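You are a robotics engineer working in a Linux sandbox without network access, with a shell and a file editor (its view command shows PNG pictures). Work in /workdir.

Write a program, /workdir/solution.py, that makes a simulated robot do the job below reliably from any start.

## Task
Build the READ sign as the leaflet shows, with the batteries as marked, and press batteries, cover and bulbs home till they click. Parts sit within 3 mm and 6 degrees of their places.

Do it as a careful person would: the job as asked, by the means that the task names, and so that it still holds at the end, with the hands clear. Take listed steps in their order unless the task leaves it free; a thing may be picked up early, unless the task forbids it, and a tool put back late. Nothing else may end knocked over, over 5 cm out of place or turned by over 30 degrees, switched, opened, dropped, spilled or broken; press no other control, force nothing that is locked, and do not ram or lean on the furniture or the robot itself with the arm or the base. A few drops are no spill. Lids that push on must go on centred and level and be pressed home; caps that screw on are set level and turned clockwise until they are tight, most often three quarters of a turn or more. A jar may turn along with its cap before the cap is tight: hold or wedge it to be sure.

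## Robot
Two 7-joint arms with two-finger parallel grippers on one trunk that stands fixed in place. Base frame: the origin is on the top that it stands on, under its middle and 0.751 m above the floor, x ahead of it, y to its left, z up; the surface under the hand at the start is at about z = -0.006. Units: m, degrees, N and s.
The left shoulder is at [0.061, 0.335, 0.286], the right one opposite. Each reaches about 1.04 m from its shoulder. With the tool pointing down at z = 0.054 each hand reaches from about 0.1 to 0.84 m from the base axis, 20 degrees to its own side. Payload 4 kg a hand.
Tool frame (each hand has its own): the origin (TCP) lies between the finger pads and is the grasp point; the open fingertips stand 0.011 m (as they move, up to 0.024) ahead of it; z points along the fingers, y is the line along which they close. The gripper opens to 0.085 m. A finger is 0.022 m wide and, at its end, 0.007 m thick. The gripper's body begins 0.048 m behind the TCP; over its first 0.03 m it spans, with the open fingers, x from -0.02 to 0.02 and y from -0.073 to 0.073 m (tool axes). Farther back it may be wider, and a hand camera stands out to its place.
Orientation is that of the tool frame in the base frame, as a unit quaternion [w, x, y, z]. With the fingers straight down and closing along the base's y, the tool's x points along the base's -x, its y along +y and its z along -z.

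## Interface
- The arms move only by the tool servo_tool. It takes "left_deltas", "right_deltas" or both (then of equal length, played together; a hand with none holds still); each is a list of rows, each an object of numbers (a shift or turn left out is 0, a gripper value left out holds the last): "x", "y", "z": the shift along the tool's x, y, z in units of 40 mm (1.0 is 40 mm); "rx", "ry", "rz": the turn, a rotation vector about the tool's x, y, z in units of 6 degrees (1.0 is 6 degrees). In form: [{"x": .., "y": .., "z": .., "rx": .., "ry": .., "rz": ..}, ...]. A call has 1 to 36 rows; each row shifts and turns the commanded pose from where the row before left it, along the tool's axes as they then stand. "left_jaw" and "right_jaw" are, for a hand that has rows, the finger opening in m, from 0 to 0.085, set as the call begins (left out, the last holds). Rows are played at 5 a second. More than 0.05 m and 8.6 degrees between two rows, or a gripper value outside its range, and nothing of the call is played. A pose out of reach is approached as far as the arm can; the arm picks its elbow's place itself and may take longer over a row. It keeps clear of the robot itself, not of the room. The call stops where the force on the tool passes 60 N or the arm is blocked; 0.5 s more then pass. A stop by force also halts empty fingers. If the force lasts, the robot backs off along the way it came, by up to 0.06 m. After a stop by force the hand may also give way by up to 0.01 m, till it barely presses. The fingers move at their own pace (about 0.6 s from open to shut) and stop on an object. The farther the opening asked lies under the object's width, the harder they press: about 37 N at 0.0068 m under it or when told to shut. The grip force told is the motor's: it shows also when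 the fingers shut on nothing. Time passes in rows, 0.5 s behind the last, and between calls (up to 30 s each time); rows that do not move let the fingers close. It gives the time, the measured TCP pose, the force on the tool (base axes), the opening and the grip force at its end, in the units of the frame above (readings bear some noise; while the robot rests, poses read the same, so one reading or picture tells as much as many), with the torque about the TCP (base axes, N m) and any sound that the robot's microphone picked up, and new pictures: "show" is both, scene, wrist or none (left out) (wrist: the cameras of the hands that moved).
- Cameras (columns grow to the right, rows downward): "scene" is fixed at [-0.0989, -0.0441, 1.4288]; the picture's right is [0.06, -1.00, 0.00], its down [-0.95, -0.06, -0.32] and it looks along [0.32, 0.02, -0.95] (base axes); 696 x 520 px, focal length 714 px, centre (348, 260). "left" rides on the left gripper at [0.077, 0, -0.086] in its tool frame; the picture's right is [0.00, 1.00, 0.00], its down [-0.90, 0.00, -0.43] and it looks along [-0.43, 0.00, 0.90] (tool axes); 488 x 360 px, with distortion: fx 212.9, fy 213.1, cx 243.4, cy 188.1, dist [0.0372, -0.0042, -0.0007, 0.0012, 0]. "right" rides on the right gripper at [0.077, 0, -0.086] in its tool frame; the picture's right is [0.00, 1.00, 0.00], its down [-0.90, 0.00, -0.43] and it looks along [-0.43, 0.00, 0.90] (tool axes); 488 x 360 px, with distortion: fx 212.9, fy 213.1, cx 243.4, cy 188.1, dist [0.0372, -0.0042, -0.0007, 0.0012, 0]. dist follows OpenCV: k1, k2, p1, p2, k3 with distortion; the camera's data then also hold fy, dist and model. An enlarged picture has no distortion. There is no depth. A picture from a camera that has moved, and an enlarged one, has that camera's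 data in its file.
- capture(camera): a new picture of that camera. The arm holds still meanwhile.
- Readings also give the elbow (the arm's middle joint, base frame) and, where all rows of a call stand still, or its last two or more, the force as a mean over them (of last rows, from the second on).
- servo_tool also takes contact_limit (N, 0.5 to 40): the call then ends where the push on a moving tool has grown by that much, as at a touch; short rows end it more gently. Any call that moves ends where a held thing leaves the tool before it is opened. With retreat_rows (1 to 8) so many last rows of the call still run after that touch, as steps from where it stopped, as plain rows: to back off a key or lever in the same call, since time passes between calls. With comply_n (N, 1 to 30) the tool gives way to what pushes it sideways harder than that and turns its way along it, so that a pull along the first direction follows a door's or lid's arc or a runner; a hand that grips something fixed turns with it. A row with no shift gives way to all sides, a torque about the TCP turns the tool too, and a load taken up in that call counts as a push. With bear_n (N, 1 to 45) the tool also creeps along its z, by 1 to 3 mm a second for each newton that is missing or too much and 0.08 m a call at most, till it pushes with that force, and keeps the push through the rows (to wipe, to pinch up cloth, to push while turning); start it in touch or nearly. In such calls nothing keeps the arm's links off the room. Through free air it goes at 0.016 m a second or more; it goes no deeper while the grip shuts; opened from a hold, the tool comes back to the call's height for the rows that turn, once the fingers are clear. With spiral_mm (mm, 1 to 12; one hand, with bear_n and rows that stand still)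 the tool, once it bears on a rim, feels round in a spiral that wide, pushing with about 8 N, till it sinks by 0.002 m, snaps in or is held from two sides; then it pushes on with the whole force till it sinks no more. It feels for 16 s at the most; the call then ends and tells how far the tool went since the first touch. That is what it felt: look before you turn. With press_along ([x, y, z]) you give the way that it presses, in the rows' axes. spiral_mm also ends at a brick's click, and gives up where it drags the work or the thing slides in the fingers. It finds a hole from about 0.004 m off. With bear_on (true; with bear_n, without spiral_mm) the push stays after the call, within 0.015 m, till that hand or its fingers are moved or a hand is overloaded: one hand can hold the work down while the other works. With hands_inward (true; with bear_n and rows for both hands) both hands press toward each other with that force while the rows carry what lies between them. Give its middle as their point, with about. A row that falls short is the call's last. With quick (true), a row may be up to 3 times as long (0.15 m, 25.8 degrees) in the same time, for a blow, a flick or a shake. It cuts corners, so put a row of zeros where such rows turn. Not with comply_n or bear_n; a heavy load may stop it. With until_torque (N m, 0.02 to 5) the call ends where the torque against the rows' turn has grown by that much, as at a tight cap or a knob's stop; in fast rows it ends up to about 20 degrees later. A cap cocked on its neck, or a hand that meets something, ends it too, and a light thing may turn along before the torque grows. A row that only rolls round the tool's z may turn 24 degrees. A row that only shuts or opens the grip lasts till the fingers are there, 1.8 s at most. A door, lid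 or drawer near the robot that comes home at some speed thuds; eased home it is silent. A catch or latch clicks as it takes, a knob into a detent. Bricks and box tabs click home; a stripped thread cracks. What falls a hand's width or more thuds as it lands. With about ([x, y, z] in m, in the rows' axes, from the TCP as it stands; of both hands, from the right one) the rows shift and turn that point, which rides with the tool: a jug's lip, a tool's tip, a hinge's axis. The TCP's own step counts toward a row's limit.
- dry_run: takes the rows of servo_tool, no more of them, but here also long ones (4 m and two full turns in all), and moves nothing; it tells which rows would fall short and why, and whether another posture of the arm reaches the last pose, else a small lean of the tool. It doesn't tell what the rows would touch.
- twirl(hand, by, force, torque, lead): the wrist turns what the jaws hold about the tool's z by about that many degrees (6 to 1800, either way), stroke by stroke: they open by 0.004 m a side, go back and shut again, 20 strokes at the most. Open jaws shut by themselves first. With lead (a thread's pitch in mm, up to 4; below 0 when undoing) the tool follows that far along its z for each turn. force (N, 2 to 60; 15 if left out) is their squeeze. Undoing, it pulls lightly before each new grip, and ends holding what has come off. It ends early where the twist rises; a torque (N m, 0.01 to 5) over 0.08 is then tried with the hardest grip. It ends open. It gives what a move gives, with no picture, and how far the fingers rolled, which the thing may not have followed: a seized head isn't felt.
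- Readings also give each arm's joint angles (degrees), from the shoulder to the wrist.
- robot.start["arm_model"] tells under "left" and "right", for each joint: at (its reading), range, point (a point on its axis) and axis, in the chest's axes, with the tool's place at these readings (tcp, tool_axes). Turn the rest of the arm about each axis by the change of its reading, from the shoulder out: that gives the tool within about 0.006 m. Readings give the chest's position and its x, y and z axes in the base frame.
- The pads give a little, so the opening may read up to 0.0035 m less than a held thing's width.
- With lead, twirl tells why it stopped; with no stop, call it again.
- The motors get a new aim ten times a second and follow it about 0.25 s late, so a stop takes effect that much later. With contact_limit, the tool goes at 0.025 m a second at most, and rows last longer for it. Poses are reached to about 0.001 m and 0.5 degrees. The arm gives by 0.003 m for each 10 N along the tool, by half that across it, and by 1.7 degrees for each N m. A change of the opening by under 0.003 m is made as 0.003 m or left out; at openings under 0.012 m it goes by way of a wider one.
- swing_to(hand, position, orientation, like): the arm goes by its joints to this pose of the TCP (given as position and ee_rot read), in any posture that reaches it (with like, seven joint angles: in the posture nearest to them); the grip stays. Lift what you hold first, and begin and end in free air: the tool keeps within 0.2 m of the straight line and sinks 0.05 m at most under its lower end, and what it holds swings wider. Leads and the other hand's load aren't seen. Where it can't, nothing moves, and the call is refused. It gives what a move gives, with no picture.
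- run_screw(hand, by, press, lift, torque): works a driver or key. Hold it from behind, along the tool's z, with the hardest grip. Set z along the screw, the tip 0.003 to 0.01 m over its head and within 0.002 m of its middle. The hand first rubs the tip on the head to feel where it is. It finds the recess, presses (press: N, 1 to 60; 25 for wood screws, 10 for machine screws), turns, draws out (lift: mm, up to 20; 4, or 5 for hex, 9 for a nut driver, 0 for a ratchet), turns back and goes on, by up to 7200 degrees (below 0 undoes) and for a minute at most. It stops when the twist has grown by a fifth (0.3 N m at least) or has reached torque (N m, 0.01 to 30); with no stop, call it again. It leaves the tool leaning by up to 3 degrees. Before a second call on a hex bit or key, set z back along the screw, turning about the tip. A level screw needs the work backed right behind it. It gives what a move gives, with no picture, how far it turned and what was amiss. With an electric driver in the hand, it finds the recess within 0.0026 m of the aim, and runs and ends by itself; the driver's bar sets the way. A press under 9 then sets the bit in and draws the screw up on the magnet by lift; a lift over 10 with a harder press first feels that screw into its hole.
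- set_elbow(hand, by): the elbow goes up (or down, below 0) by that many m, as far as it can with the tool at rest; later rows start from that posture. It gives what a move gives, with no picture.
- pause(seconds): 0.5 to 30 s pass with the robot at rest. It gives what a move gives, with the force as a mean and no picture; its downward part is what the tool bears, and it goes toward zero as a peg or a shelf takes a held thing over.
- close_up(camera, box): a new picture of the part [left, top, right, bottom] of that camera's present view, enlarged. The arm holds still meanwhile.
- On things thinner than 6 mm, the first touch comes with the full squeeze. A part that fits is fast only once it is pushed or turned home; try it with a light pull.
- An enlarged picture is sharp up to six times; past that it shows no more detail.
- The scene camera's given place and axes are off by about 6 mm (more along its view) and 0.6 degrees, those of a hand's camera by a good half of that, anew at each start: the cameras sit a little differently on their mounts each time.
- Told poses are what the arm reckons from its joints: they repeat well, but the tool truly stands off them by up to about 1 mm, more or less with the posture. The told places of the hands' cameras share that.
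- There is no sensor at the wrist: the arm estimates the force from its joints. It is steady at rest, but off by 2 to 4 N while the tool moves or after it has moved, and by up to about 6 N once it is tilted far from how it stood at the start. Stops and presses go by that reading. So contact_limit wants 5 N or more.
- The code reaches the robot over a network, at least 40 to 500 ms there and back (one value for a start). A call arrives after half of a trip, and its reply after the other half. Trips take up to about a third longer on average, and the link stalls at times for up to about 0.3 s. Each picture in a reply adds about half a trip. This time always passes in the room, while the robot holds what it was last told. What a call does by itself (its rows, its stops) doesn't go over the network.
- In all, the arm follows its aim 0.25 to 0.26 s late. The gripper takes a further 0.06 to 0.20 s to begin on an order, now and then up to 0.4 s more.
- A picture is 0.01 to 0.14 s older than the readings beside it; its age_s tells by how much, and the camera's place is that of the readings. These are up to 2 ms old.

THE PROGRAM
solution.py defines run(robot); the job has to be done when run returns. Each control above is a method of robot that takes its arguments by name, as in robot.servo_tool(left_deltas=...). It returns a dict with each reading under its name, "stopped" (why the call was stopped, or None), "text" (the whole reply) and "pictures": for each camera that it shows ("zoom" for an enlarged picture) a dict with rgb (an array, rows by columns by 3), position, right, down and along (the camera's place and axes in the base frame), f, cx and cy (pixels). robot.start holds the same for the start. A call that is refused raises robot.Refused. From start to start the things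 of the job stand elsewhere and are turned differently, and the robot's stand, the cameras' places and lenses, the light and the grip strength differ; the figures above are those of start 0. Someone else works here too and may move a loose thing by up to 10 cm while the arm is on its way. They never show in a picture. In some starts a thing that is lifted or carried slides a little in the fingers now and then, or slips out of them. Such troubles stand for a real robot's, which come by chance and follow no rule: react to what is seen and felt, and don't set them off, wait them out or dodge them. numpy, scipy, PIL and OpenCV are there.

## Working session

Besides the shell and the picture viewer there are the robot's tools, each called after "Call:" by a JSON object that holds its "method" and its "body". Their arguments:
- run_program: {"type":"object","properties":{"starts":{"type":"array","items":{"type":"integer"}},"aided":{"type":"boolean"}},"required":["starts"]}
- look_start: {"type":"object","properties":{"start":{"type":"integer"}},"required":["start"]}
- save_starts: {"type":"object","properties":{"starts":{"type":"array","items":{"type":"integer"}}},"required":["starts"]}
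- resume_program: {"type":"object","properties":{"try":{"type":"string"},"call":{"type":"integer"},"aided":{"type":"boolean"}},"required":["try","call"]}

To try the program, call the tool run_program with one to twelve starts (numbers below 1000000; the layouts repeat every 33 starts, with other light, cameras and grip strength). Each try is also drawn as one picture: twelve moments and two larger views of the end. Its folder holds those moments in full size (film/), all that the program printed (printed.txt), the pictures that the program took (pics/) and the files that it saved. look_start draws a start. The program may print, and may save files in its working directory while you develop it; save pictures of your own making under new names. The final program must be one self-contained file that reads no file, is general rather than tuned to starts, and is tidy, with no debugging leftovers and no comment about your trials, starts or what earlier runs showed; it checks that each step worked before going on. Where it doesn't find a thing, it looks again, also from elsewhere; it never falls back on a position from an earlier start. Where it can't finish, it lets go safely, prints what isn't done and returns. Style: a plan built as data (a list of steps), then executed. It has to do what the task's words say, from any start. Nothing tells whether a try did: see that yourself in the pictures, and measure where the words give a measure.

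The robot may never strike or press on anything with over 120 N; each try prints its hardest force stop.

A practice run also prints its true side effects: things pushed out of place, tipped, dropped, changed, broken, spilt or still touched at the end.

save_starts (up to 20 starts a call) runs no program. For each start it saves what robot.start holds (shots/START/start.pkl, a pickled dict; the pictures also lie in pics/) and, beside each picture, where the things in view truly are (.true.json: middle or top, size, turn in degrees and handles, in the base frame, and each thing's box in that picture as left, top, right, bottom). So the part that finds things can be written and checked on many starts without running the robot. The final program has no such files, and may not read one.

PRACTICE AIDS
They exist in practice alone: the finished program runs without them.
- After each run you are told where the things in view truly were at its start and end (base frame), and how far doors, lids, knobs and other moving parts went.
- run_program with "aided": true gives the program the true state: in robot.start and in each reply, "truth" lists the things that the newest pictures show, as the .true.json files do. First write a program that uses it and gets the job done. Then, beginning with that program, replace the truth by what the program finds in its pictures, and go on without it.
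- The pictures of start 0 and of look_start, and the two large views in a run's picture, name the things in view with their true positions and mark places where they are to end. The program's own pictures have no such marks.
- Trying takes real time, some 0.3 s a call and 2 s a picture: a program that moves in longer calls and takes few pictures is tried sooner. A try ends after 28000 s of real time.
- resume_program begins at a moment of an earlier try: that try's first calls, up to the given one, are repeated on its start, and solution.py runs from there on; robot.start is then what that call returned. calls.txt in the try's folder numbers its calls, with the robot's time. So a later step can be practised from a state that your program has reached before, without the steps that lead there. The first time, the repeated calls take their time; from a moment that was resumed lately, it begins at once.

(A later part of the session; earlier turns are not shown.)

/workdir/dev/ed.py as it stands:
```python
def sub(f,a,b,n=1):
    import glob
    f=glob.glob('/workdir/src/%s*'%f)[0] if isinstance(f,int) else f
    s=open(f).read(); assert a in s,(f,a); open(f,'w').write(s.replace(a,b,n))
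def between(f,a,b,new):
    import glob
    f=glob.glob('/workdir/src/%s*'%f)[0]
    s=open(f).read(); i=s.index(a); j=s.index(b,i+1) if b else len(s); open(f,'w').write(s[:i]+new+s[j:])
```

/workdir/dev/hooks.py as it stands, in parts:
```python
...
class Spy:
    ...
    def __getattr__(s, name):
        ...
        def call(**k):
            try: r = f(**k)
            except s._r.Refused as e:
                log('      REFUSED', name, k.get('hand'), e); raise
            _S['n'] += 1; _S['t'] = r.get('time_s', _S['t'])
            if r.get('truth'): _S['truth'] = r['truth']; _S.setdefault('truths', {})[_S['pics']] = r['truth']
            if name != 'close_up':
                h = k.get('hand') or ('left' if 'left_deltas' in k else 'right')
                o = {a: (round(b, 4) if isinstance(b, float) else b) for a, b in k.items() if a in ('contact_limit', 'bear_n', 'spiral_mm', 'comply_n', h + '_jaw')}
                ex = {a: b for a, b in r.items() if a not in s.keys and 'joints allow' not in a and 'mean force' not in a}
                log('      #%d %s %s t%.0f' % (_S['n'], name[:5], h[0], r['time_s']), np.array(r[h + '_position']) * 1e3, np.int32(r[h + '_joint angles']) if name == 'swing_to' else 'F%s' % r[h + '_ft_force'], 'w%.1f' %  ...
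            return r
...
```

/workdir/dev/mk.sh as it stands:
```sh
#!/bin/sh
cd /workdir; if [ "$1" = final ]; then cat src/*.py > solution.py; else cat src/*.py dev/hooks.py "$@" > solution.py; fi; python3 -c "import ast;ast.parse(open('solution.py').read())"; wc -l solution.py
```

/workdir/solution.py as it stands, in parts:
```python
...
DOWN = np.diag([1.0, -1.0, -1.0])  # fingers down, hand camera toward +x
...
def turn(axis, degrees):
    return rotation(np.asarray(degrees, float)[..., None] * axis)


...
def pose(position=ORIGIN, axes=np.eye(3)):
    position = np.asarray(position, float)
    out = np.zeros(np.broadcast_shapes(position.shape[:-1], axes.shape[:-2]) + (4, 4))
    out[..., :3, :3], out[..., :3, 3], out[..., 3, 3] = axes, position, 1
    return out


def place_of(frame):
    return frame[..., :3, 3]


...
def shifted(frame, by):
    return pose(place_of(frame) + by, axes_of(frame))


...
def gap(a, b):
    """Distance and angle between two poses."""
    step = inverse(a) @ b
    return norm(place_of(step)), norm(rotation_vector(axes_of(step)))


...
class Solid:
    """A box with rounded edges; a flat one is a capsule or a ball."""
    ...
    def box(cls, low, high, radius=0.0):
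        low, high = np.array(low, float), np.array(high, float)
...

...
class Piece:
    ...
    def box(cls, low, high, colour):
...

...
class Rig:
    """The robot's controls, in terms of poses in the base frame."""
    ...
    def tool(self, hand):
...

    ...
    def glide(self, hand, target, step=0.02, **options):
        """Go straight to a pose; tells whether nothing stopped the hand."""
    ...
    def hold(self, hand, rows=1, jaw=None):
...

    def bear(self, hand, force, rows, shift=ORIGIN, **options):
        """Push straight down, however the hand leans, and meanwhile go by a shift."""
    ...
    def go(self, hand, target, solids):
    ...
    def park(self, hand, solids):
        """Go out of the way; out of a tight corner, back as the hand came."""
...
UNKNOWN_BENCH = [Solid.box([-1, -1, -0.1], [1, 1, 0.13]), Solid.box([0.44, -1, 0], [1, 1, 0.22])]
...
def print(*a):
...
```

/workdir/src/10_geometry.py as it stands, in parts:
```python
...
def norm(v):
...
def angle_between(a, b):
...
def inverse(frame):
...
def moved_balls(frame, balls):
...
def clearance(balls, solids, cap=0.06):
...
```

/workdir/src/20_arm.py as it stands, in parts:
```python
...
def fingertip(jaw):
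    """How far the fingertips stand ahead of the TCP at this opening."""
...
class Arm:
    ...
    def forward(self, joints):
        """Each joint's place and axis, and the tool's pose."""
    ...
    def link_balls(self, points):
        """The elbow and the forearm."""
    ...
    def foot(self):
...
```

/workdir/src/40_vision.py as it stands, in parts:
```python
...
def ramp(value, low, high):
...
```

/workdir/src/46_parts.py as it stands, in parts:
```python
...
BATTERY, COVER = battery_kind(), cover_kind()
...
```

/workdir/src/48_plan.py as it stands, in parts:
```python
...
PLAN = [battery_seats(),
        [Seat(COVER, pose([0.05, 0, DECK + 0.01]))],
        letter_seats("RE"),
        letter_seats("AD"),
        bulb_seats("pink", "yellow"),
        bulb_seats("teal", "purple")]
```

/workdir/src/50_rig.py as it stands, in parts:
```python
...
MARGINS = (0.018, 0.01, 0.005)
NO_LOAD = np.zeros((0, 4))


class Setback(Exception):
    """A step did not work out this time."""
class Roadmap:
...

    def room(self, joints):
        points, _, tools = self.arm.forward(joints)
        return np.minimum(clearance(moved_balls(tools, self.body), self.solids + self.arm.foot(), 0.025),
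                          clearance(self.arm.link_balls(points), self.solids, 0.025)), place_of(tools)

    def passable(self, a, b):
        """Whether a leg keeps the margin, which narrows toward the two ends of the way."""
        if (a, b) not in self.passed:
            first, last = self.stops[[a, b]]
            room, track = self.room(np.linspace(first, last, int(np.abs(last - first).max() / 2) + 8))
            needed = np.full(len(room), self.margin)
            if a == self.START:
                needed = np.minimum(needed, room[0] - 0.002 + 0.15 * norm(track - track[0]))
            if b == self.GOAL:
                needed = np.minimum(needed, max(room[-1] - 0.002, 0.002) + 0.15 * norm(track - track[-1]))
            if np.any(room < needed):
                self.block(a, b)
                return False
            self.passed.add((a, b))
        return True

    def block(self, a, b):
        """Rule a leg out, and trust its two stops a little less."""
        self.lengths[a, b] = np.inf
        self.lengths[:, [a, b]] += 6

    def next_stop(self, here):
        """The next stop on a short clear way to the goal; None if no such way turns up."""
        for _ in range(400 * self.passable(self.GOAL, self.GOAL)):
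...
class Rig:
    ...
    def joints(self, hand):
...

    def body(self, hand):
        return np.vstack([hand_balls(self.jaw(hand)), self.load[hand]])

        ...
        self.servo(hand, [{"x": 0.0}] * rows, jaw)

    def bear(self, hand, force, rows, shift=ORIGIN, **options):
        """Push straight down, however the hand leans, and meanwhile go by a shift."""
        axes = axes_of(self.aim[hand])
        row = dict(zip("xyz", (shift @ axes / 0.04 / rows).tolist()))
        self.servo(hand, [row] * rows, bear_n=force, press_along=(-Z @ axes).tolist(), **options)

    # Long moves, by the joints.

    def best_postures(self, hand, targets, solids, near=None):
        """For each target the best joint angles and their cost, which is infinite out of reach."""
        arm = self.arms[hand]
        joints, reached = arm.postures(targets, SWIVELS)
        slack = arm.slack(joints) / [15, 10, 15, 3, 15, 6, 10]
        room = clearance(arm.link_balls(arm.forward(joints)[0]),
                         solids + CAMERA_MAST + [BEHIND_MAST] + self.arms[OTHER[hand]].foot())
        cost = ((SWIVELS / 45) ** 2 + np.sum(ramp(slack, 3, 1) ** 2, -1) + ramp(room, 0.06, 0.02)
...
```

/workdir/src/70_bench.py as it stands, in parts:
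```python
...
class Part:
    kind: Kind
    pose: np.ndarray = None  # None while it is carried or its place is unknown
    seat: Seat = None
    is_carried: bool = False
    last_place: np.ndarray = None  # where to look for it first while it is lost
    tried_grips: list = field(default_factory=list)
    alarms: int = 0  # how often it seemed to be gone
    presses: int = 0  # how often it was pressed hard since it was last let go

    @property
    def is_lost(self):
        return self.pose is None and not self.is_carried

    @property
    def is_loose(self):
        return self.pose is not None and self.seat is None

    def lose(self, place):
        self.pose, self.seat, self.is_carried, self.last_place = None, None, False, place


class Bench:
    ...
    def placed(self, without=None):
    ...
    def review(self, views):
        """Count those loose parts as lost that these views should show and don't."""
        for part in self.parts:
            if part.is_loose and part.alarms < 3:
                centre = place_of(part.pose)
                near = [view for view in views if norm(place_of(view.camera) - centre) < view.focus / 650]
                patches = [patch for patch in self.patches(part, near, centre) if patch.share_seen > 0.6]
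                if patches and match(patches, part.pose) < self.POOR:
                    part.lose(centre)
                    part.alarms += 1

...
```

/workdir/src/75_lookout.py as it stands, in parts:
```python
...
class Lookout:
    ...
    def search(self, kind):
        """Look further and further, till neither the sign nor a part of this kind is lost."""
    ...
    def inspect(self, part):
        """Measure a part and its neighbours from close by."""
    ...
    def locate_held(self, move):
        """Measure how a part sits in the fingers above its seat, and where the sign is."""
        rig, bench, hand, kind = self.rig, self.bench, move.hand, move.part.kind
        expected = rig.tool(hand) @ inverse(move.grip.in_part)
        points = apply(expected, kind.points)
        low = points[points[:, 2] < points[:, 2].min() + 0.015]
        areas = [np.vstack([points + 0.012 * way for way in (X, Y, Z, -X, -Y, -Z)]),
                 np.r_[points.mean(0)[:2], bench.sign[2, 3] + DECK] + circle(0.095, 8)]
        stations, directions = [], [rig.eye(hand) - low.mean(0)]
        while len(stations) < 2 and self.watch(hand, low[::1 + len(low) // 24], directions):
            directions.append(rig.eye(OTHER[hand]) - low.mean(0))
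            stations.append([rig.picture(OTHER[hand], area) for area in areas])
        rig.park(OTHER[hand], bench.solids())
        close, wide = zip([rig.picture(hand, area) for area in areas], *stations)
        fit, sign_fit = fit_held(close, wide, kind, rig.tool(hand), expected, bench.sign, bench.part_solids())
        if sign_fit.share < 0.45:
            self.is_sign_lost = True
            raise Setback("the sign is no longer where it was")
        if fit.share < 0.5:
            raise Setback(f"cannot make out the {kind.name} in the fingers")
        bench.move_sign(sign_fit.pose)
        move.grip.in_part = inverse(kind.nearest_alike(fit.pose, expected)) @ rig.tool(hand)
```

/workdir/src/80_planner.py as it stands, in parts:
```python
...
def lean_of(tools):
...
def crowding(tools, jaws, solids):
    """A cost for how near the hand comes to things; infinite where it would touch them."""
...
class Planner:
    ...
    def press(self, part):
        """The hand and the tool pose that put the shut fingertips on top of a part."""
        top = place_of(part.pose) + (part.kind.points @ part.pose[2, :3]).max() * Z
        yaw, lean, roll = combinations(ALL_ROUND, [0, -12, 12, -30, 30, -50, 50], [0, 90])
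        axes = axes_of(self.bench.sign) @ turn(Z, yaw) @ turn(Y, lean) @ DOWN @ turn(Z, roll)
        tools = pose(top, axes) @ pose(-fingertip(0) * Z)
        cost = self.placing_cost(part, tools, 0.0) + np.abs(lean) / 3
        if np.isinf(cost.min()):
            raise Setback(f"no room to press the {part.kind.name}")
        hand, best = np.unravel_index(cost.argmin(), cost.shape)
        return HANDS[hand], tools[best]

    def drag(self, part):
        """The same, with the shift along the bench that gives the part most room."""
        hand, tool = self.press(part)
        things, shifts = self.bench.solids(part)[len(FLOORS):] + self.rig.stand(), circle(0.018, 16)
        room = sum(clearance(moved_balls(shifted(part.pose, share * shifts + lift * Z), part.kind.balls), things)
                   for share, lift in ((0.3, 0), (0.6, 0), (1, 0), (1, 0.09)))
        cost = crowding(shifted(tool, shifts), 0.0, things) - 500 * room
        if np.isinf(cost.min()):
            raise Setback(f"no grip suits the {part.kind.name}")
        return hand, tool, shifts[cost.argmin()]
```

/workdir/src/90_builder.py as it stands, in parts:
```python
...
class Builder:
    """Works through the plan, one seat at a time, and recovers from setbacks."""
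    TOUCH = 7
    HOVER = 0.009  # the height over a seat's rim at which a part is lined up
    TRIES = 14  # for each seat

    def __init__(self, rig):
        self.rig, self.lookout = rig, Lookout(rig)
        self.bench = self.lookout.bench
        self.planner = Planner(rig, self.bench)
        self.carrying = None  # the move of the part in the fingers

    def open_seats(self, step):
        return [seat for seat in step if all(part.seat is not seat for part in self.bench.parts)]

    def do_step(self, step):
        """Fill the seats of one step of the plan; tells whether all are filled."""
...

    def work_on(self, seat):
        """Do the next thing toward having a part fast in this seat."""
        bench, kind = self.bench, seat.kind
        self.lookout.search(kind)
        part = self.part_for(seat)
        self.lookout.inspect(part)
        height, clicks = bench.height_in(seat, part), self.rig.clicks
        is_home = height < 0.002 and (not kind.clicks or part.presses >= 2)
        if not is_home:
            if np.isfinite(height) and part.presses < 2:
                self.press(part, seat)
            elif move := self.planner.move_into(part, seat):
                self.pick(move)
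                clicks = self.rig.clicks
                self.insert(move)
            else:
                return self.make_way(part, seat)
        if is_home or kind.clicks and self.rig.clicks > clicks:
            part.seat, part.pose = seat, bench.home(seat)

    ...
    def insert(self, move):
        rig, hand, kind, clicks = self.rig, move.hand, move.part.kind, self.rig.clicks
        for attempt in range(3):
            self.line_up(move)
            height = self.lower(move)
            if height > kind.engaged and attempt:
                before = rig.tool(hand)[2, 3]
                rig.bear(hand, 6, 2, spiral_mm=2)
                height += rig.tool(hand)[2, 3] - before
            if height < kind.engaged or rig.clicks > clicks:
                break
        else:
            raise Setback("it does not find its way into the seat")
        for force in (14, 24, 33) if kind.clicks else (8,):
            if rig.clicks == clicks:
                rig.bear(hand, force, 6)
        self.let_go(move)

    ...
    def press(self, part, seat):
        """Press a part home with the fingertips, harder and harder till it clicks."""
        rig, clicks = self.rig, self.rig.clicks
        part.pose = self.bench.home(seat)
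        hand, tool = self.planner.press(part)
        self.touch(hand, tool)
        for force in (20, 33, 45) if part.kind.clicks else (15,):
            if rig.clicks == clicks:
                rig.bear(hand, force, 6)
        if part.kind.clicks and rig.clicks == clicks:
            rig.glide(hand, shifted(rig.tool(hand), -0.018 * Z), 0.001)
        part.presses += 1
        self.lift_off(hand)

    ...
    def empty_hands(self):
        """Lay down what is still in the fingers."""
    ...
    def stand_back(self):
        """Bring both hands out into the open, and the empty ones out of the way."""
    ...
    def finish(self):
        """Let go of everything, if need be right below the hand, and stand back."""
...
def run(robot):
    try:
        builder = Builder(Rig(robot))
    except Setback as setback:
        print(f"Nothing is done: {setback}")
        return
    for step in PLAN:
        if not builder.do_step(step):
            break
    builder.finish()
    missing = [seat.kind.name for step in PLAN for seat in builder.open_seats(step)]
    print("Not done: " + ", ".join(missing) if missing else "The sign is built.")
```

```bash
cd /workdir && cat > dev/x5.py <<'E'

def run(robot):
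    np.set_printoptions(precision=1,suppress=True)
    rig=Rig(robot); floor=[Solid.box([-1,-1,-.1],[1,1,.01]),Solid.box([.2,-1,-.1],[1,.15,.13])]
    rig.park('right',UNKNOWN_BENCH); hand='left'; rig.hold(hand,3,jaw=0)
    def say(t): print(t,(place_of(rig.tool(hand))-p0)*1e3,np.array(rig.state[hand+'_ft_force'])-f0,rig.state['stopped'] and 'stop')
    for roll in (0,90):
        rig.go(hand,pose([.15,-.16,.2],turn(Z,-90+roll)@DOWN),floor)
        rig.glide(hand,pose([.15,-.16,.04],turn(Z,-90+roll)@DOWN),.01)
        rig.glide(hand,shifted(rig.tool(hand),-.04*Z),.0015,contact_limit=6); rig.hold(hand,2)
        p0=place_of(rig.tool(hand)); f0=np.array(rig.state[hand+'_ft_force']); print(p0*1e3,f0)
        for f,s in ((20,0),(33,0),(33,0),(33,.002),(33,0),(33,0),(33,.002),(33,.002),(33,0)):
            rig.bear(hand,f,6,s*Y); say('%d %.0f'%(f,s*1e3))
        print(rig.state['text'][:300])
        rig.hold(hand,2); say('hold')
        for c in (2,4):
            try: rig.bear(hand,33,10,comply_n=c); say('comply %d'%c)
            except Setback as e: print(e)
        rig.glide(hand,shifted(rig.tool(hand),.18*Z))
E
cat src/*.py dev/x5.py > solution.py
```

```text
(no output)
```

Call:
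{"method": "run_program", "body": {"starts": [48], "aided": true}}

```text
start 48: the program ran to its end; ended at 93 s after 36 calls; force stops 0; side effects: none; picture: runs/022_start48/film.png
truly, at the start (base frame, m): teal letter middle [0.405, -0.269, 0.048], turned -88.0 degrees; yellow letter middle [0.408, -0.369, 0.048], turned -88.0 degrees; purple letter middle [0.3, -0.272, 0.048], turned -88.0 degrees; pink letter middle [0.303, -0.372, 0.048], turned -88.0 degrees; rechargeable battery middle [0.431, -0.046, 0.008], turned -152.0 degrees; rechargeable battery middle [0.504, 0.088, 0.008], turned -123.0 degrees; battery cover middle [0.522, -0.086, 0.011], turned 108.0 degrees; pink bulb middle [0.342, 0.301, 0.023], turned -88.0 degrees; pink bulb middle [0.164, 0.096, 0.003], turned 142.0 degrees; yellow bulb middle [0.195, 0.375, 0.006], turned -141.0 degrees; yellow bulb middle [0.233, 0.237, 0.011], turned 43.0 degrees; teal bulb middle [0.458, 0.233, 0.011], turned 98.0 degrees; teal bulb middle [0.417, 0.335, 0.011], turned -169.0 degrees; purple bulb middle [0.397, 0.399, 0.01], turned 152.0 degrees; purple bulb middle [0.398, 0.253, 0.011], turned 61.0 degrees; wing nut middle [0.581, -0.058, 0.135], turned -88.0 degrees
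truly, at the end (base frame, m): teal letter middle [0.405, -0.269, 0.048], turned -88.0 degrees; yellow letter middle [0.408, -0.369, 0.048], turned -88.0 degrees; purple letter middle [0.3, -0.272, 0.048], turned -88.0 degrees; pink letter middle [0.303, -0.372, 0.048], turned -88.0 degrees; rechargeable battery middle [0.431, -0.046, 0.008], turned -152.0 degrees; rechargeable battery middle [0.504, 0.088, 0.008], turned -123.0 degrees; battery cover middle [0.522, -0.086, 0.011], turned 108.0 degrees; pink bulb middle [0.342, 0.301, 0.023], turned -88.0 degrees; pink bulb middle [0.164, 0.096, 0.003], turned 142.0 degrees; yellow bulb middle [0.233, 0.237, 0.011], turned 43.0 degrees; teal bulb middle [0.458, 0.233, 0.011], turned 98.0 degrees; teal bulb middle [0.417, 0.335, 0.011], turned -169.0 degrees; purple bulb middle [0.397, 0.399, 0.01], turned 152.0 degrees; purple bulb middle [0.398, 0.253, 0.011], turned 61.0 degrees; sign base middle [0.312, -0.027, 0.02], turned -88.0 degrees; letter sign board middle [0.367, -0.025, 0.003], turned -88.0 degrees
[ 149.9 -160.2   17.3] [-0.6 -0.4  0.7]
20 0 [ 0.   0.  -0.1] [-1.   6.9 19.7] None
33 0 [ 0.   0.  -0.1] [-1.7 11.  31.7] None
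33 0 [ 0.   0.  -0.1] [-1.9 11.7 33.5] None
33 2 [ 0.   0.  -0.1] [-1.7  7.9 32. ] None
33 0 [ 0.   0.  -0.1] [-1.6  8.  32.1] None
33 0 [ 0.   0.  -0.1] [-1.6  7.9 32.1] None
33 2 [ 0.   0.  -0.1] [-2.1  6.2 33.2] None
33 2 [ 0.   0.1 -0.1] [-1.9  2.5 31.4] None
33 0 [ 0.   0.1 -0.1] [-2.   3.  33.3] None
time_s: 41.2
left_position: [0.1499, -0.1601, 0.0172]
left_ee_rot: [0.002, 0.708, -0.706, 0.002]
left_ft_force: [-2.6, 2.6, 34.0]
left_mean force: [-2.51, 2.31, 33.16]
left_moment: [0.44, 0.09, -0.02]
left_width: 0.0
left_finger_force: 30.1
left_joint angles: [78.0, 46.5, -2.3, 95.9, 2.5, 37.3, 8.3]
hold [ 0.   0.1 -0.1] [-1.9  3.  33.5] None
comply 2 [-0.1  0.  -0.1] [-0.3  0.4 31.9] None
comply 4 [-0.1  0.  -0.1] [-0.1  0.4 31.8] None
[ 150.  -160.3   17.3] [-0.9 -0.5 -0.6]
20 0 [ 0.   0.  -0.1] [-1.3  6.9 19.8] None
33 0 [-0.1  0.  -0.1] [-2.1 11.7 33.6] None
33 0 [-0.1  0.  -0.1] [-2.1 11.7 33.6] None
33 2 [-0.1  0.1 -0.1] [-1.7  8.3 32.1] None
33 0 [-0.1  0.1 -0.1] [-1.8  9.  33.9] None
33 0 [-0.1  0.1 -0.1] [-1.9  9.  33.8] None
33 2 [-0.1  0.2 -0.1] [-2.1  6.7 32.8] None
33 2 [-0.1  0.3 -0.1] [-1.9  3.6 33.2] None
33 0 [-0.1  0.3 -0.1] [-1.7  3.6 33.2] None
time_s: 83.5
left_position: [0.1499, -0.16, 0.0172]
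left_ee_rot: [0.007, 1.0, -0.001, 0.0]
left_ft_force: [-2.6, 3.1, 32.6]
left_mean force: [-2.74, 3.2, 32.92]
left_moment: [0.16, -0.21, 0.05]
left_width: 0.0
left_finger_force: 29.9
left_joint angles: [79.8, 46.2, 0.7, 96.6, -1.2, 36.5, -78.3]
left
hold [-0.1  0.3 -0.1] [-1.8  3.5 33.2] None
comply 2 [-0.1  0.4 -0.1] [ 0.2 -0.7 31.4] None
comply 4 [-0.1  0.4 -0.1] [ 0.   0.2 33.5] None
```

```bash
cd /workdir && cat > dev/x5.py <<'E'

def run(robot):
    np.set_printoptions(precision=1,suppress=True)
    rig=Rig(robot); floor=[Solid.box([-1,-1,-.1],[1,1,.01]),Solid.box([.22,-1,-.1],[1,.15,.13])]
    rig.park('right',UNKNOWN_BENCH); hand='left'; rig.hold(hand,3,jaw=0)
    def say(t): print(t,(place_of(rig.tool(hand))-place_of(T0))*1e3,'%.1f'%gap(T0,rig.tool(hand))[1],np.array(rig.state[hand+'_ft_force'])-f0,rig.state['stopped'] and 'stop' or '')
    for y,lean,mode in ((-.16,50,0),(-.16,50,1),(-.16,50,2),(-.16,-40,1),(-.16,-40,2),(0,0,1),(0,0,2)):
        R=turn(Z,-90)@turn(Y,-lean)@DOWN@turn(Z,180*(lean<0))
        try: rig.go(hand,pose([.15,y,.2],R),floor)
        except Setback: continue
        rig.glide(hand,pose([.15,y,.04],R),.01)
        rig.glide(hand,shifted(rig.tool(hand),-.04*Z),.0015,contact_limit=6); rig.hold(hand,2)
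        T0=rig.tool(hand); f0=np.array(rig.state[hand+'_ft_force']); print('==',y,lean,mode,f0)
        for f in (14,24,33,33,33):
            if mode==2:
                s=(place_of(T0)-place_of(rig.tool(hand))+(np.array(rig.state[hand+'_ft_force'])-f0)*.0004)*[1,1,0]
                rig.bear(hand,f,6,s)
            else: rig.bear(hand,f,6,-.0012*Z*mode,comply_n=3)
            say('%d'%f)
        rig.glide(hand,shifted(rig.tool(hand),.18*Z))
E
cat src/*.py dev/x5.py > solution.py
```

```text
(no output)
```

Call:
{"method": "run_program", "body": {"starts": [48], "aided": true}}

```text
start 48: the program ran to its end; ended at 140 s after 53 calls; force stops 0; side effects: none; picture: runs/023_start48/film.png
truly, at the start (base frame, m): teal letter middle [0.405, -0.269, 0.048], turned -88.0 degrees; yellow letter middle [0.408, -0.369, 0.048], turned -88.0 degrees; purple letter middle [0.3, -0.272, 0.048], turned -88.0 degrees; pink letter middle [0.303, -0.372, 0.048], turned -88.0 degrees; rechargeable battery middle [0.431, -0.046, 0.008], turned -152.0 degrees; rechargeable battery middle [0.504, 0.088, 0.008], turned -123.0 degrees; battery cover middle [0.522, -0.086, 0.011], turned 108.0 degrees; pink bulb middle [0.342, 0.301, 0.023], turned -88.0 degrees; pink bulb middle [0.164, 0.096, 0.003], turned 142.0 degrees; yellow bulb middle [0.195, 0.375, 0.006], turned -141.0 degrees; yellow bulb middle [0.233, 0.237, 0.011], turned 43.0 degrees; teal bulb middle [0.458, 0.233, 0.011], turned 98.0 degrees; teal bulb middle [0.417, 0.335, 0.011], turned -169.0 degrees; purple bulb middle [0.397, 0.399, 0.01], turned 152.0 degrees; purple bulb middle [0.398, 0.253, 0.011], turned 61.0 degrees; wing nut middle [0.581, -0.058, 0.135], turned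 -88.0 degrees
truly, at the end (base frame, m): teal letter middle [0.405, -0.269, 0.048], turned -88.0 degrees; yellow letter middle [0.408, -0.369, 0.048], turned -88.0 degrees; purple letter middle [0.3, -0.272, 0.048], turned -88.0 degrees; pink letter middle [0.303, -0.372, 0.048], turned -88.0 degrees; rechargeable battery middle [0.431, -0.046, 0.008], turned -152.0 degrees; rechargeable battery middle [0.504, 0.088, 0.008], turned -123.0 degrees; battery cover middle [0.522, -0.086, 0.011], turned 108.0 degrees; pink bulb middle [0.342, 0.301, 0.023], turned -88.0 degrees; pink bulb middle [0.164, 0.096, 0.003], turned 142.0 degrees; teal bulb middle [0.458, 0.233, 0.011], turned 98.0 degrees; teal bulb middle [0.417, 0.335, 0.011], turned -169.0 degrees; purple bulb middle [0.397, 0.399, 0.01], turned 152.0 degrees; purple bulb middle [0.398, 0.253, 0.011], turned 61.0 degrees; sign base middle [0.312, -0.027, 0.02], turned -88.0 degrees; letter sign board middle [0.367, -0.025, 0.003], turned -88.0 degrees; wing nut middle [0.579, 0.022, 0.135], turned -88.0 degrees
== -0.16 50 0 [1.4 0.2 1.2]
14 [ 0.1  0.  -0.2] 0.7 [-1.6  2.6 12.5] 
24 [ 0.   0.4 -0.4] 1.5 [-0.5  2.  22.3] 
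33 [ 0.1  0.9 -0.7] 2.9 [-2.   2.9 30.6] 
33 [-0.2  1.6 -1.2] 4.7 [-2.8  2.  31.2] 
33 [ 0.1  2.4 -1.3] 6.1 [-2.8  2.  31.3] 
== -0.16 50 1 [ 0.2 -0.2  1. ]
14 [ 0.1  0.1 -0.2] 0.7 [-1.2  3.1 14.6] 
24 [ 0.   0.4 -0.4] 1.5 [-0.1  1.7 22.5] 
33 [ 0.2  1.2 -0.7] 3.4 [-0.9  0.3 31.9] 
33 [ 0.3  1.6 -1. ] 4.6 [-0.8  1.3 32.7] 
33 [ 0.2  2.3 -1.3] 6.4 [ 0.   2.8 34.1] 
== -0.16 50 2 [0.  0.1 2. ]
14 [ 0.1 -0.1 -0.1] 0.5 [-0.4  3.7 11.5] 
24 [ 0.   0.2 -0.3] 1.1 [-0.7  6.5 22.4] 
33 [ 0.1  0.5 -0.5] 2.0 [-2.6  5.2 30.5] 
33 [-0.1  0.4 -0.4] 2.2 [-1.2  2.6 31.2] 
33 [-0.2  0.4 -0.4] 2.4 [ 0.8  1.4 30.8] 
== 0 0 1 [-1.3 -2.1  1. ]
14 [ 0.   0.  -0.1] 0.0 [-0.6  2.8 15.2] 
24 [ 0.1  0.  -0.1] 0.2 [-1.9  2.1 22.2] 
33 [ 0.1  0.  -0.1] 0.1 [-1.   1.6 31.1] 
33 [ 0.1  0.  -0.1] 0.1 [-1.1  2.  33.6] 
33 [ 0.1  0.  -0.1] 0.1 [-1.   2.  33.6] 
== 0 0 2 [-1.9 -0.5 -0.9]
14 [ 0.   0.  -0.1] 0.0 [-0.5  2.9 15.4] 
24 [ 0.   0.  -0.1] 0.0 [-2.   2.6 24.9] 
33 [ 0.   0.  -0.1] 0.2 [-1.5  3.1 34.5] 
33 [-0.1  0.1 -0.1] 0.4 [ 0.3  0.6 33.5] 
33 [-0.1  0.1 -0.1] 0.4 [ 0.3  0.5 33.5]
```

```bash
cd /workdir && cat > /tmp/e.py <<'E'
exec(open('/workdir/dev/ed.py').read())
sub(50,'''    # Long moves, by the joints.
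''','''    def press_home(self, hand, forces):
        """Push with one force after the other till something clicks, and ease the sideways push in between."""
        clicks, idle = self.clicks, self.force(hand)
        for force in forces:
            if self.clicks == clicks:
                self.bear(hand, force, 6, SIDEWAYS_GIVE * np.clip(self.force(hand) - idle, -8, 8) * [1, 1, 0])

    # Long moves, by the joints.
''')
sub(50,'''    def body(self, hand):''','''    def force(self, hand):
        return np.array(self.state[f"{hand}_ft_force"])

    def body(self, hand):''')
sub(50,'''NO_LOAD = np.zeros((0, 4))
''','''NO_LOAD = np.zeros((0, 4))
SIDEWAYS_GIVE = 0.0005  # how far an arm gives for each newton
''')
sub(90,'''        for force in (14, 24, 33) if kind.clicks else (8,):
            if rig.clicks == clicks:
                rig.bear(hand, force, 6)
''','''        if rig.clicks == clicks:
            rig.press_home(hand, (14, 24, 33, 33) if kind.clicks else (8,))
''')
sub(90,'''        for force in (20, 33, 45) if part.kind.clicks else (15,):
            if rig.clicks == clicks:
                rig.bear(hand, force, 6)
''','''        rig.press_home(hand, (20, 33, 45, 45, 45) if part.kind.clicks else (15,))
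''')
E
python3 /tmp/e.py; grep -B9 -A3 "go failed" runs/021_start53/log.txt | cut -c1-160;  grep -B4 -A12 "go failed S92" runs/021_start64/log.txt | cut -c1-160; grep -A14 "go failed S102" runs/021_start64/log.txt | cut -c1-160; sed -n 96,118p runs/021_start60/log.txt | cut -c1-160
```

```text
      #498 swing r t1162 [159.4 274.1  89.4] [ 68  60  -2  51 -19  79  30] w28.1   
  review S97 . -> None 0s
      #501 servo r t1165 [139.1 272.6  43.7] F[2.0, -1.6, 4.0] w28.1 {'contact_limit': 7}  
      #502 servo r t1166 [138.8 272.6  29.4] F[1.3, -1.1, 2.9] w28.1 {'contact_limit': 7}  
      #503 servo r t1168 [139.4 273.2  29.7] F[1.1, -2.4, 2.2] w23.1 {'right_jaw': 0.0}  
      #504 servo r t1169 [138.9 272.7  43.8] F[0.2, -1.6, 1.0] w23.1   
      #505 servo r t1172 [160.  274.4  90.5] F[-0.2, -3.3, 1.4] w23.1   
 insert  <right lean 24/67 w24+4 tip[3.8 2.7 1.8] c22.0>
  goal_for S98 <right lean 24/67 w24+4 tip[3.8 2.7 1.8] c22.0> . . 0.0028 -> . 0s
  go failed S99
PRINT Setback with the pink bulb: no clear way for the right arm
      #506 servo r t1178 [159.7 274.4  89.6] F[-0.1, -3.3, 1.3] w23.1   
goal_for S100 <right lean 24/67 w24+4 tip[3.8 2.7 1.8] c22.0> . . -> . 0s
 pick  <left lean 70/26 w24+12 tip[-3.  -2.4 -3.2] c20.6>
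      #495 swing r t1070 [165.2 -96.4 190.9] [ 70  41 -23  99  24  96   9] w29.1   
      #496 swing r t1076 [ 269.2 -560.2  300.1] [-41   1   6 106   0  72  78] w29.1   
      #497 servo l t1078 [289.4 316.9 103.5] F[-0.1, -2.6, 0.5] w36.4 {'left_jaw': 0.036}  
  go failed S92
PRINT Setback with the pink bulb: no clear way for the left arm
      #498 swing l t1089 [269.3 560.2 300.3] [-47   1   1 106   0  72  78] w36.4   
work_on  seat8
 inspect  <pink bulb [224.  253.6   9.9] z[ 75 177]>
      #499 swing l t1097 [262.4 381.3 164.1] [-68  14 -25 132 -21  53 -66] w36.4   
      #500 swing l t1100 [260.8 320.7 119.2] [ -72   27  -33  141  -28   36 -114] w36.4   
      #503 swing l t1109 [228.4 234.  145. ] [ 62  17  -3 134  27  54  35] w36.4   
      #506 swing l t1112 [212.3 253.5 145.4] [ 18  11   2 134  -6  52 -11] w36.4   
  track_sign S93 . -> False 0s
  measure S94 <pink bulb [224.  253.4   9.9] z[ 76 177]> . -> True 2s
  review S95 . -> None 0s
 move S96 <pink bulb [224.  253.4   9.9] z[ 76 177]> . . -> <left lean 70/26 w24+12 tip[-2.9 -2.4 -3.2] c24.7> 8s
  go failed S102
PRINT Setback with the pink bulb: no clear way for the left arm
      #522 swing l t1183 [269.8 560.1 300.3] [-35   1  12 106   0  72  78] w36.4   
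work_on  seat8
 inspect  <pink bulb [224.1 253.6   9.9] z[ 76 177]>
      #523 swing l t1189 [266.1 440.4 209.8] [-51   7  -6 122 -13  64 -18] w36.4   
      #524 swing l t1194 [261.  321.4 119.4] [ -71   27  -32  141  -28   37 -114] w36.4   
      #527 swing l t1203 [228.  234.  144.8] [ 62  17  -3 134  27  54  35] w36.4   
      #530 swing l t1206 [211.9 254.  146. ] [ 16  10   0 134  -6  52 -12] w36.4   
  track_sign S103 . -> False 0s
  measure S104 <pink bulb [224.  253.6   9.9] z[ 76 177]> . -> True 2s
  review S105 . -> None 0s
 move S106 <pink bulb [224.  253.6   9.9] z[ 76 177]> . . -> None 11s
 make_way  <pink bulb [224.  253.6   9.9] z[ 76 177]> seat8
  move S107 <pink bulb [224.  253.6   9.9] z[ 76 177]> . . -> <right lean 0/1 w24+12 tip[ 7.3  0.  -1.8] c4.2> 1s
      #130 servo l t326 [472.6  56.2  30.5] F[-0.3, -0.6, -0.6] w25.6 {'contact_limit': 7}  
      #131 servo l t327 [473.   56.1  30.3] F[-0.7, -0.6, -0.4] w14.0 {'left_jaw': 0.0}  
      #132 servo l t329 [473.1  56.3  46. ] F[0.1, -0.6, -1.2] w14.0   
      #133 servo l t332 [457.8  64.3  92.5] F[0.3, 0.3, -0.3] w14.0   
  lay_down  <left lean 19/34 w14+12 tip[-0.8  0.   8.7] c20.4>
      #134 swing l t335 [385.2  64.9  86.4] [  66   33   29  113  -12   34 -100] w14.0   
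      REFUSED swing_to left it found no way there; nothing moved
      REFUSED swing_to left it found no way there; nothing moved
      REFUSED swing_to left it found no way there; nothing moved
      #135 swing l t338 [385.1  65.2 120.8] [  68   29   32  111  -10   39 -102] w14.0   
      REFUSED swing_to left it found no way there; nothing moved
      REFUSED swing_to left it found no way there; nothing moved
  go failed S17
PRINT Setback with the battery: no clear way for the left arm
      #136 servo l t340 [385.1  65.2 121.3] F[-1.5, 1.0, -0.8] w14.0   
goal_for S18 <left lean 19/34 w14+12 tip[-0.8  0.   8.7] c20.4> . . -> . 0s
lay_down  <left lean 19/34 w14+12 tip[-0.8  0.   8.7] c20.4>
      REFUSED swing_to left it found no way there; nothing moved
      REFUSED swing_to left it found no way there; nothing moved
      #137 swing l t343 [384.1  66.5 107.6] [ 72  35  22 107  16  45 -75] w14.0   
      REFUSED swing_to left it found no way there; nothing moved
      #138 swing l t347 [329.3  66.8  94.1] [ 77  36   8 116  41  47 -51] w14.0   
      #139 swing l t354 [384.1  68.2  66.6] [ 56  34  -2 136 116  30  14] w14.0   
```

```bash
cd /workdir && cut -c1-300 /tmp/lay1.txt | grep -n "DRAG\|NONE\|LOOP\|OTHER"; wc -l /tmp/lay1.txt; cat > /tmp/e.py <<'E'
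exec(open('/workdir/dev/ed.py').read())
between(50,'    def room(self, joints):','    def block(self','''    def room(self, joints):
        points, _, tools = self.arm.forward(joints)
        return np.minimum(clearance(moved_balls(tools, self.body), self.solids + self.arm.foot(), 0.04),
                          clearance(self.arm.link_balls(points), self.solids, 0.04)), place_of(tools)

    def passable(self, a, b):
        """Whether the robot takes a leg as it is and keeps the margin there.

        The margin widens in the middle of a long leg and narrows toward the two ends of the way.
        """
        if (a, b) not in self.passed:
            first, last = self.stops[[a, b]]
            room, track = self.room(np.linspace(first, last, int(np.abs(last - first).max() / 2) + 8))
            gone, left = norm(track - track[0]), norm(track - track[-1])
            needed = self.margin * (1 + ramp(np.minimum(gone, left), 0.02, 0.2))
            if a == self.START:
                needed = np.minimum(needed, room[0] - 0.002 + 0.15 * gone)
            if b == self.GOAL:
                needed = np.minimum(needed, max(room[-1] - 0.002, 0.002) + 0.15 * left)
            bulge = norm(track[:, None] - np.linspace(track[0], track[-1], 20)).min(1).max()
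            sag = track[[0, -1], 2].min() - track[:, 2].min()
            if np.any(room < needed) or bulge > 0.17 or sag > 0.04:
                self.block(a, b)
                return False
            self.passed.add((a, b))
        return True

''')
sub(75,'if fit.share < 0.5:\n            raise Setback(f"cannot','if fit.share < 0.43:\n            raise Setback(f"cannot')
sub(70,'''        """Count those loose parts as lost that these views should show and don't."""''','''        """Count those parts as lost that these views should show and don't."""''')
sub(70,'if part.is_loose and part.alarms < 3:','if part.pose is not None and not part.is_fast and part.alarms < 3:')
sub(70,'''    def lose(self, place):''','''    @property
    def is_fast(self):
        return self.seat is not None and self.kind.clicks

    def lose(self, place):''')
between(90,'    def open_seats(self','    def work_on(','''    def open_steps(self):
        """The seats that are yet to be filled, step by step."""
        filled = [part.seat for part in self.bench.parts]
        return [seats for step in PLAN if (seats := [seat for seat in step if seat not in filled])]

    def follow_plan(self):
        """Work on the first open step till there is none; tells whether it came to that."""
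        tries = {seat: 0 for step in PLAN for seat in step}
        while steps := self.open_steps():
            seat = min(steps[0], key=lambda seat: tries[seat] // 4)
            tries[seat] += 1
            if tries[seat] > self.TRIES:
                return False
            try:
                self.empty_hands()
                self.work_on(seat)
            except Setback as setback:
                print(f"Setback with the {seat.kind.name}: {setback}")
                self.stand_back()
        return True

    def build(self):
        """Follow the plan, and then check once more on the parts that no click holds."""
        if self.follow_plan():
            for part in self.bench.parts:
                if not part.is_fast:
                    part.seat = None
            self.follow_plan()
        self.finish()

''')
sub(90,'TRIES = 14','TRIES = 16')
sub(90,'''    for step in PLAN:
        if not builder.do_step(step):
            break
    builder.finish()
    missing = [seat.kind.name for step in PLAN for seat in builder.open_seats(step)]''','''    builder.build()
    missing = [seat.kind.name for step in builder.open_steps() for seat in step]''')
sub('/workdir/dev/hooks.py',"if name == 'swing_to' else 'F%s' % r[h + '_ft_force'],","if name == 'swing_to' else 'F%s' % r[h + '_ft_force'], 'off%d' % np.abs(np.array(k['like']) - r[h + '_joint angles']).max() if name == 'swing_to' else '',")
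E
python3 /tmp/e.py
```

```text
1:33 93s battery@[  36 -201    6] h50 stage:r0/30 c27 l0/0 c7 | yellow bulb@[ 27 202  12] h129 DRAG0,0 DRAG0,0 DRAG0,-22 stage:l20/14 c16 l29/45 c7
3:35 31s battery@[ 185 -198    6] h-84 OTHER letter A@[  83 -245   46] h-179r19/19 c4 stage:r9/4 c17 r0/0 c6
6:38 535s pink bulb@[-54 260  12] h-68 DRAG0,180 stage:r21/6 c19 l29/45 c7 | teal bulb@[ 34 404  12] h6 DRAG0,89 stage:l29/16 c29 l9/65 c10
15:47 259s yellow bulb@[ 36 203  12] h176 DRAG0,-45 stage:r0/0 c26 r50/24 c9 | yellow bulb@[-146  420    5] h174 stage:r30/30 c24 r50/24 c9
24:56 179s teal bulb@[-58 249  12] h-104 DRAG0,180 stage:r0/0 c25 l50/24 c7 | purple bulb@[-108  283   12] h-171 l38/69 c22
32:64 42s teal bulb@[ 29 402  12] h-87 DRAG0,89 l39/35 c11
36:68 68s teal bulb@[ 25 400  12] h-86 DRAG0,89 l50/24 c11
40:72 119s yellow bulb@[-57 375  12] h26 DRAG11,180 l51/24 c13
47 /tmp/lay1.txt
```

```bash
cd /workdir && pkill -f lay.py; cat > /tmp/e.py <<'E'
exec(open('/workdir/dev/ed.py').read())
sub(80,'''        tools = pose(top, axes) @ pose(-fingertip(0) * Z)
''','''        lowest = fingertip(0) * Z - [0.009, 0.005, 0] * np.sign(axes[:, 2].round(2))
        tools = pose(top, axes) @ pose(-lowest)
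''')
between(80,'        cost = crowding(shifted(tool, shifts)',None,'''        starts = shifted(tool, -shifts / 4 * part.kind.is_round)  # a round part rolls along the fingertips
        cost = crowding(starts, 0.0, things) + crowding(shifted(starts, shifts), 0.0, things) - 500 * room
        if np.isinf(cost.min()):
            raise Setback(f"no grip suits the {part.kind.name}")
        return hand, starts[cost.argmin()], shifts[cost.argmin()]


''')
E
python3 /tmp/e.py; cat > dev/x6.py <<'E'

def _run(robot):
    b=Builder(Rig(robot)); b.lookout.search(BATTERY)
    for p in [p for p in b.bench.placed() if p.kind.is_round]:
        try:
            b.lookout.inspect(p); T=p.pose; h,tool,s=b.planner.drag(p); b.drag(p); b.lookout.inspect(p)
            print(p.kind.name,'lean %d'%lean_of(tool),'axis-shift %d'%angle_between(T[:3,2]*[1,1,0],s),s[:2]*1e3,(place_of(p.pose)-place_of(T))*1e3,'turn %d'%angle_between(T[:3,2],p.pose[:3,2]))
        except Setback as e: print(p.kind.name,e); b.stand_back()
E
dev/mk.sh dev/x6.py
```

```text
2372 solution.py
```

Call:
{"method": "run_program", "body": {"starts": [40,49], "aided": true}}

```text
start 40: the program ran to its end; ended at 420 s after 201 calls; force stops 0; side effects: none; picture: runs/024_start40/film.png
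truly, at the start (base frame, m): teal letter middle [0.319, -0.282, 0.047], turned -94.0 degrees; yellow letter middle [0.312, -0.381, 0.047], turned -94.0 degrees; purple letter middle [0.214, -0.275, 0.047], turned -94.0 degrees; pink letter middle [0.207, -0.375, 0.047], turned -94.0 degrees; rechargeable battery middle [0.454, 0.139, 0.007], turned -113.0 degrees; rechargeable battery middle [0.427, -0.022, 0.007], turned 86.0 degrees; battery cover middle [0.427, -0.128, 0.01], turned 25.0 degrees; pink bulb middle [0.246, 0.398, 0.009], turned 108.0 degrees; pink bulb middle [0.161, 0.352, 0.002], turned -167.0 degrees; yellow bulb middle [0.389, 0.263, 0.01], turned -105.0 degrees; yellow bulb middle [0.305, 0.196, 0.022], turned -94.0 degrees; teal bulb middle [0.139, 0.312, 0.002], turned 156.0 degrees; teal bulb middle [0.42, 0.341, 0.01], turned -8.0 degrees; purple bulb middle [0.295, 0.382, 0.01], turned 166.0 degrees; purple bulb middle [0.381, 0.229, 0.01], turned 50.0 degrees; blotter pad middle [0.607, -0.315, 0.138], turned -4.0 degrees
truly, at the end (base frame, m): teal letter middle [0.319, -0.282, 0.047], turned -94.0 degrees; yellow letter middle [0.312, -0.381, 0.047], turned -94.0 degrees; purple letter middle [0.214, -0.275, 0.047], turned -94.0 degrees; pink letter middle [0.207, -0.374, 0.047], turned -94.0 degrees; rechargeable battery middle [0.454, 0.139, 0.007], turned -113.0 degrees; rechargeable battery middle [0.427, -0.022, 0.007], turned 86.0 degrees; battery cover middle [0.427, -0.128, 0.01], turned 25.0 degrees; pink bulb middle [0.252, 0.427, 0.002], turned 37.0 degrees; pink bulb middle [0.161, 0.352, 0.002], turned -167.0 degrees; yellow bulb middle [0.389, 0.263, 0.01], turned -105.0 degrees; yellow bulb middle [0.305,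 0.196, 0.022], turned -94.0 degrees; teal bulb middle [0.139, 0.312, 0.002], turned 156.0 degrees; teal bulb middle [0.42, 0.341, 0.01], turned -8.0 degrees; purple bulb middle [0.295, 0.382, 0.01], turned 166.0 degrees; purple bulb middle [0.381, 0.229, 0.01], turned 50.0 degrees; purple t-shirt middle [0.299, 0.53, 0.036], its own corners (two of the hem, then the upper outer ends) [[0.301, 0.436, -0.004], [0.28, 0.542, -0.006], [0.422, 0.441, 0.004], [0.235, 0.466, -0.007]], the middle of its top edge [0.338, 0.638, -0.003], 12% lying open
pink bulb the pink bulb or something near it has moved
pink bulb the pink bulb or something near it has moved
yellow bulb the yellow bulb or something near it has moved
yellow bulb the yellow bulb or something near it has moved
teal bulb the teal bulb or something near it has moved
teal bulb the teal bulb or something near it has moved
purple bulb the purple bulb or something near it has moved
purple bulb the purple bulb or something near it has moved
battery the battery or something near it has moved
battery the battery or something near it has moved
real 432 s, cpu 92 s, 0 setbacks

start 49: the program ran to its end; ended at 549 s after 217 calls; force stops 0; side effects: none; picture: runs/024_start49/film.png
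truly, at the start (base frame, m): teal letter middle [0.322, -0.295, 0.05], turned -88.0 degrees; yellow letter middle [0.325, -0.395, 0.05], turned -88.0 degrees; purple letter middle [0.217, -0.298, 0.05], turned -88.0 degrees; pink letter middle [0.22, -0.398, 0.05], turned -88.0 degrees; rechargeable battery middle [0.412, 0.144, 0.01], turned -85.0 degrees; rechargeable battery middle [0.428, -0.084, 0.01], turned -4.0 degrees; battery cover middle [0.367, -0.179, 0.013], turned 84.0 degrees; pink bulb middle [0.135, 0.204, 0.013], turned -153.0 degrees; pink bulb middle [0.324, 0.211, 0.013], turned -35.0 degrees; yellow bulb middle [0.255, 0.376, 0.012], turned 86.0 degrees; yellow bulb middle [0.325, 0.349, 0.013], turned -81.0 degrees; teal bulb middle [0.401, 0.237, 0.013], turned 0.0 degrees; teal bulb middle [0.206, 0.361, 0.013], turned -54.0 degrees; purple bulb middle [0.091, 0.267, 0.006], turned -146.0 degrees; purple bulb middle [0.144, 0.156, 0.013], turned 94.0 degrees; wing nut middle [0.497, -0.005, 0.137], turned -88.0 degrees
truly, at the end (base frame, m): teal letter middle [0.322, -0.295, 0.05], turned -88.0 degrees; yellow letter middle [0.325, -0.395, 0.05], turned -88.0 degrees; purple letter middle [0.217, -0.298, 0.05], turned -88.0 degrees; pink letter middle [0.22, -0.398, 0.05], turned -88.0 degrees; rechargeable battery middle [0.412, 0.144, 0.01], turned -85.0 degrees; rechargeable battery middle [0.428, -0.084, 0.01], turned -4.0 degrees; battery cover middle [0.367, -0.179, 0.013], turned 84.0 degrees; pink bulb middle [0.075, 0.198, 0.006], turned 16.0 degrees; pink bulb middle [0.326, 0.206, 0.013], turned -57.0 degrees; yellow bulb middle [0.255, 0.376, 0.012], turned 86.0 degrees; yellow bulb middle [0.325, 0.349, 0.013],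 turned -81.0 degrees; teal bulb middle [0.401, 0.237, 0.013], turned 0.0 degrees; teal bulb middle [0.206, 0.361, 0.013], turned -54.0 degrees; purple bulb middle [0.091, 0.267, 0.006], turned -146.0 degrees; purple bulb middle [0.144, 0.156, 0.013], turned 94.0 degrees; purple t-shirt middle [0.225, 0.511, 0.039], its own corners (two of the hem, then the upper outer ends) [[0.236, 0.417, -0.001], [0.206, 0.521, -0.003], [0.357, 0.434, 0.008], [0.168, 0.441, -0.003]], the middle of its top edge [0.254, 0.622, 0.0], 12% lying open
pink bulb lean 0 axis-shift 146 [16.6 -6.9] [ 2.9 -5.6 -0. ] turn 7
pink bulb the pink bulb or something near it has moved
yellow bulb the yellow bulb or something near it has moved
yellow bulb the yellow bulb or something near it has moved
teal bulb the teal bulb or something near it has moved
teal bulb the teal bulb or something near it has moved
purple bulb the purple bulb or something near it has moved
purple bulb the purple bulb or something near it has moved
battery the battery or something near it has moved
battery the battery or something near it has moved
real 512 s, cpu 86 s, 0 setbacks
```

```bash
cd /workdir && cat > dev/x6.py <<'E'

def _run(robot):
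    b=Builder(Rig(robot))
    def see(p):
        for i in range(3):
            with suppress(Setback):
                b.lookout.search(p.kind); return b.lookout.inspect(p)
    b.lookout.search(BATTERY)
    for p in [p for p in b.bench.placed() if p.kind.is_round][1:]:
        try:
            see(p); T=p.pose; h,tool,s=b.planner.drag(p); b.drag(p); see(p)
            print(p.kind.name,np.int32(place_of(inverse(b.bench.frame)@T)*1e3),'lean %d'%lean_of(tool),'axis-shift %d'%angle_between(T[:3,2]*[1,1,0],s),s[:2]*1e3,(place_of(p.pose)-place_of(T))*1e3,'turn %d'%angle_between(T[:3,2],p.pose[:3,2]))
        except Setback as e: print(p.kind.name,e); b.stand_back()
E
dev/mk.sh dev/x6.py
```

```text
2377 solution.py
```

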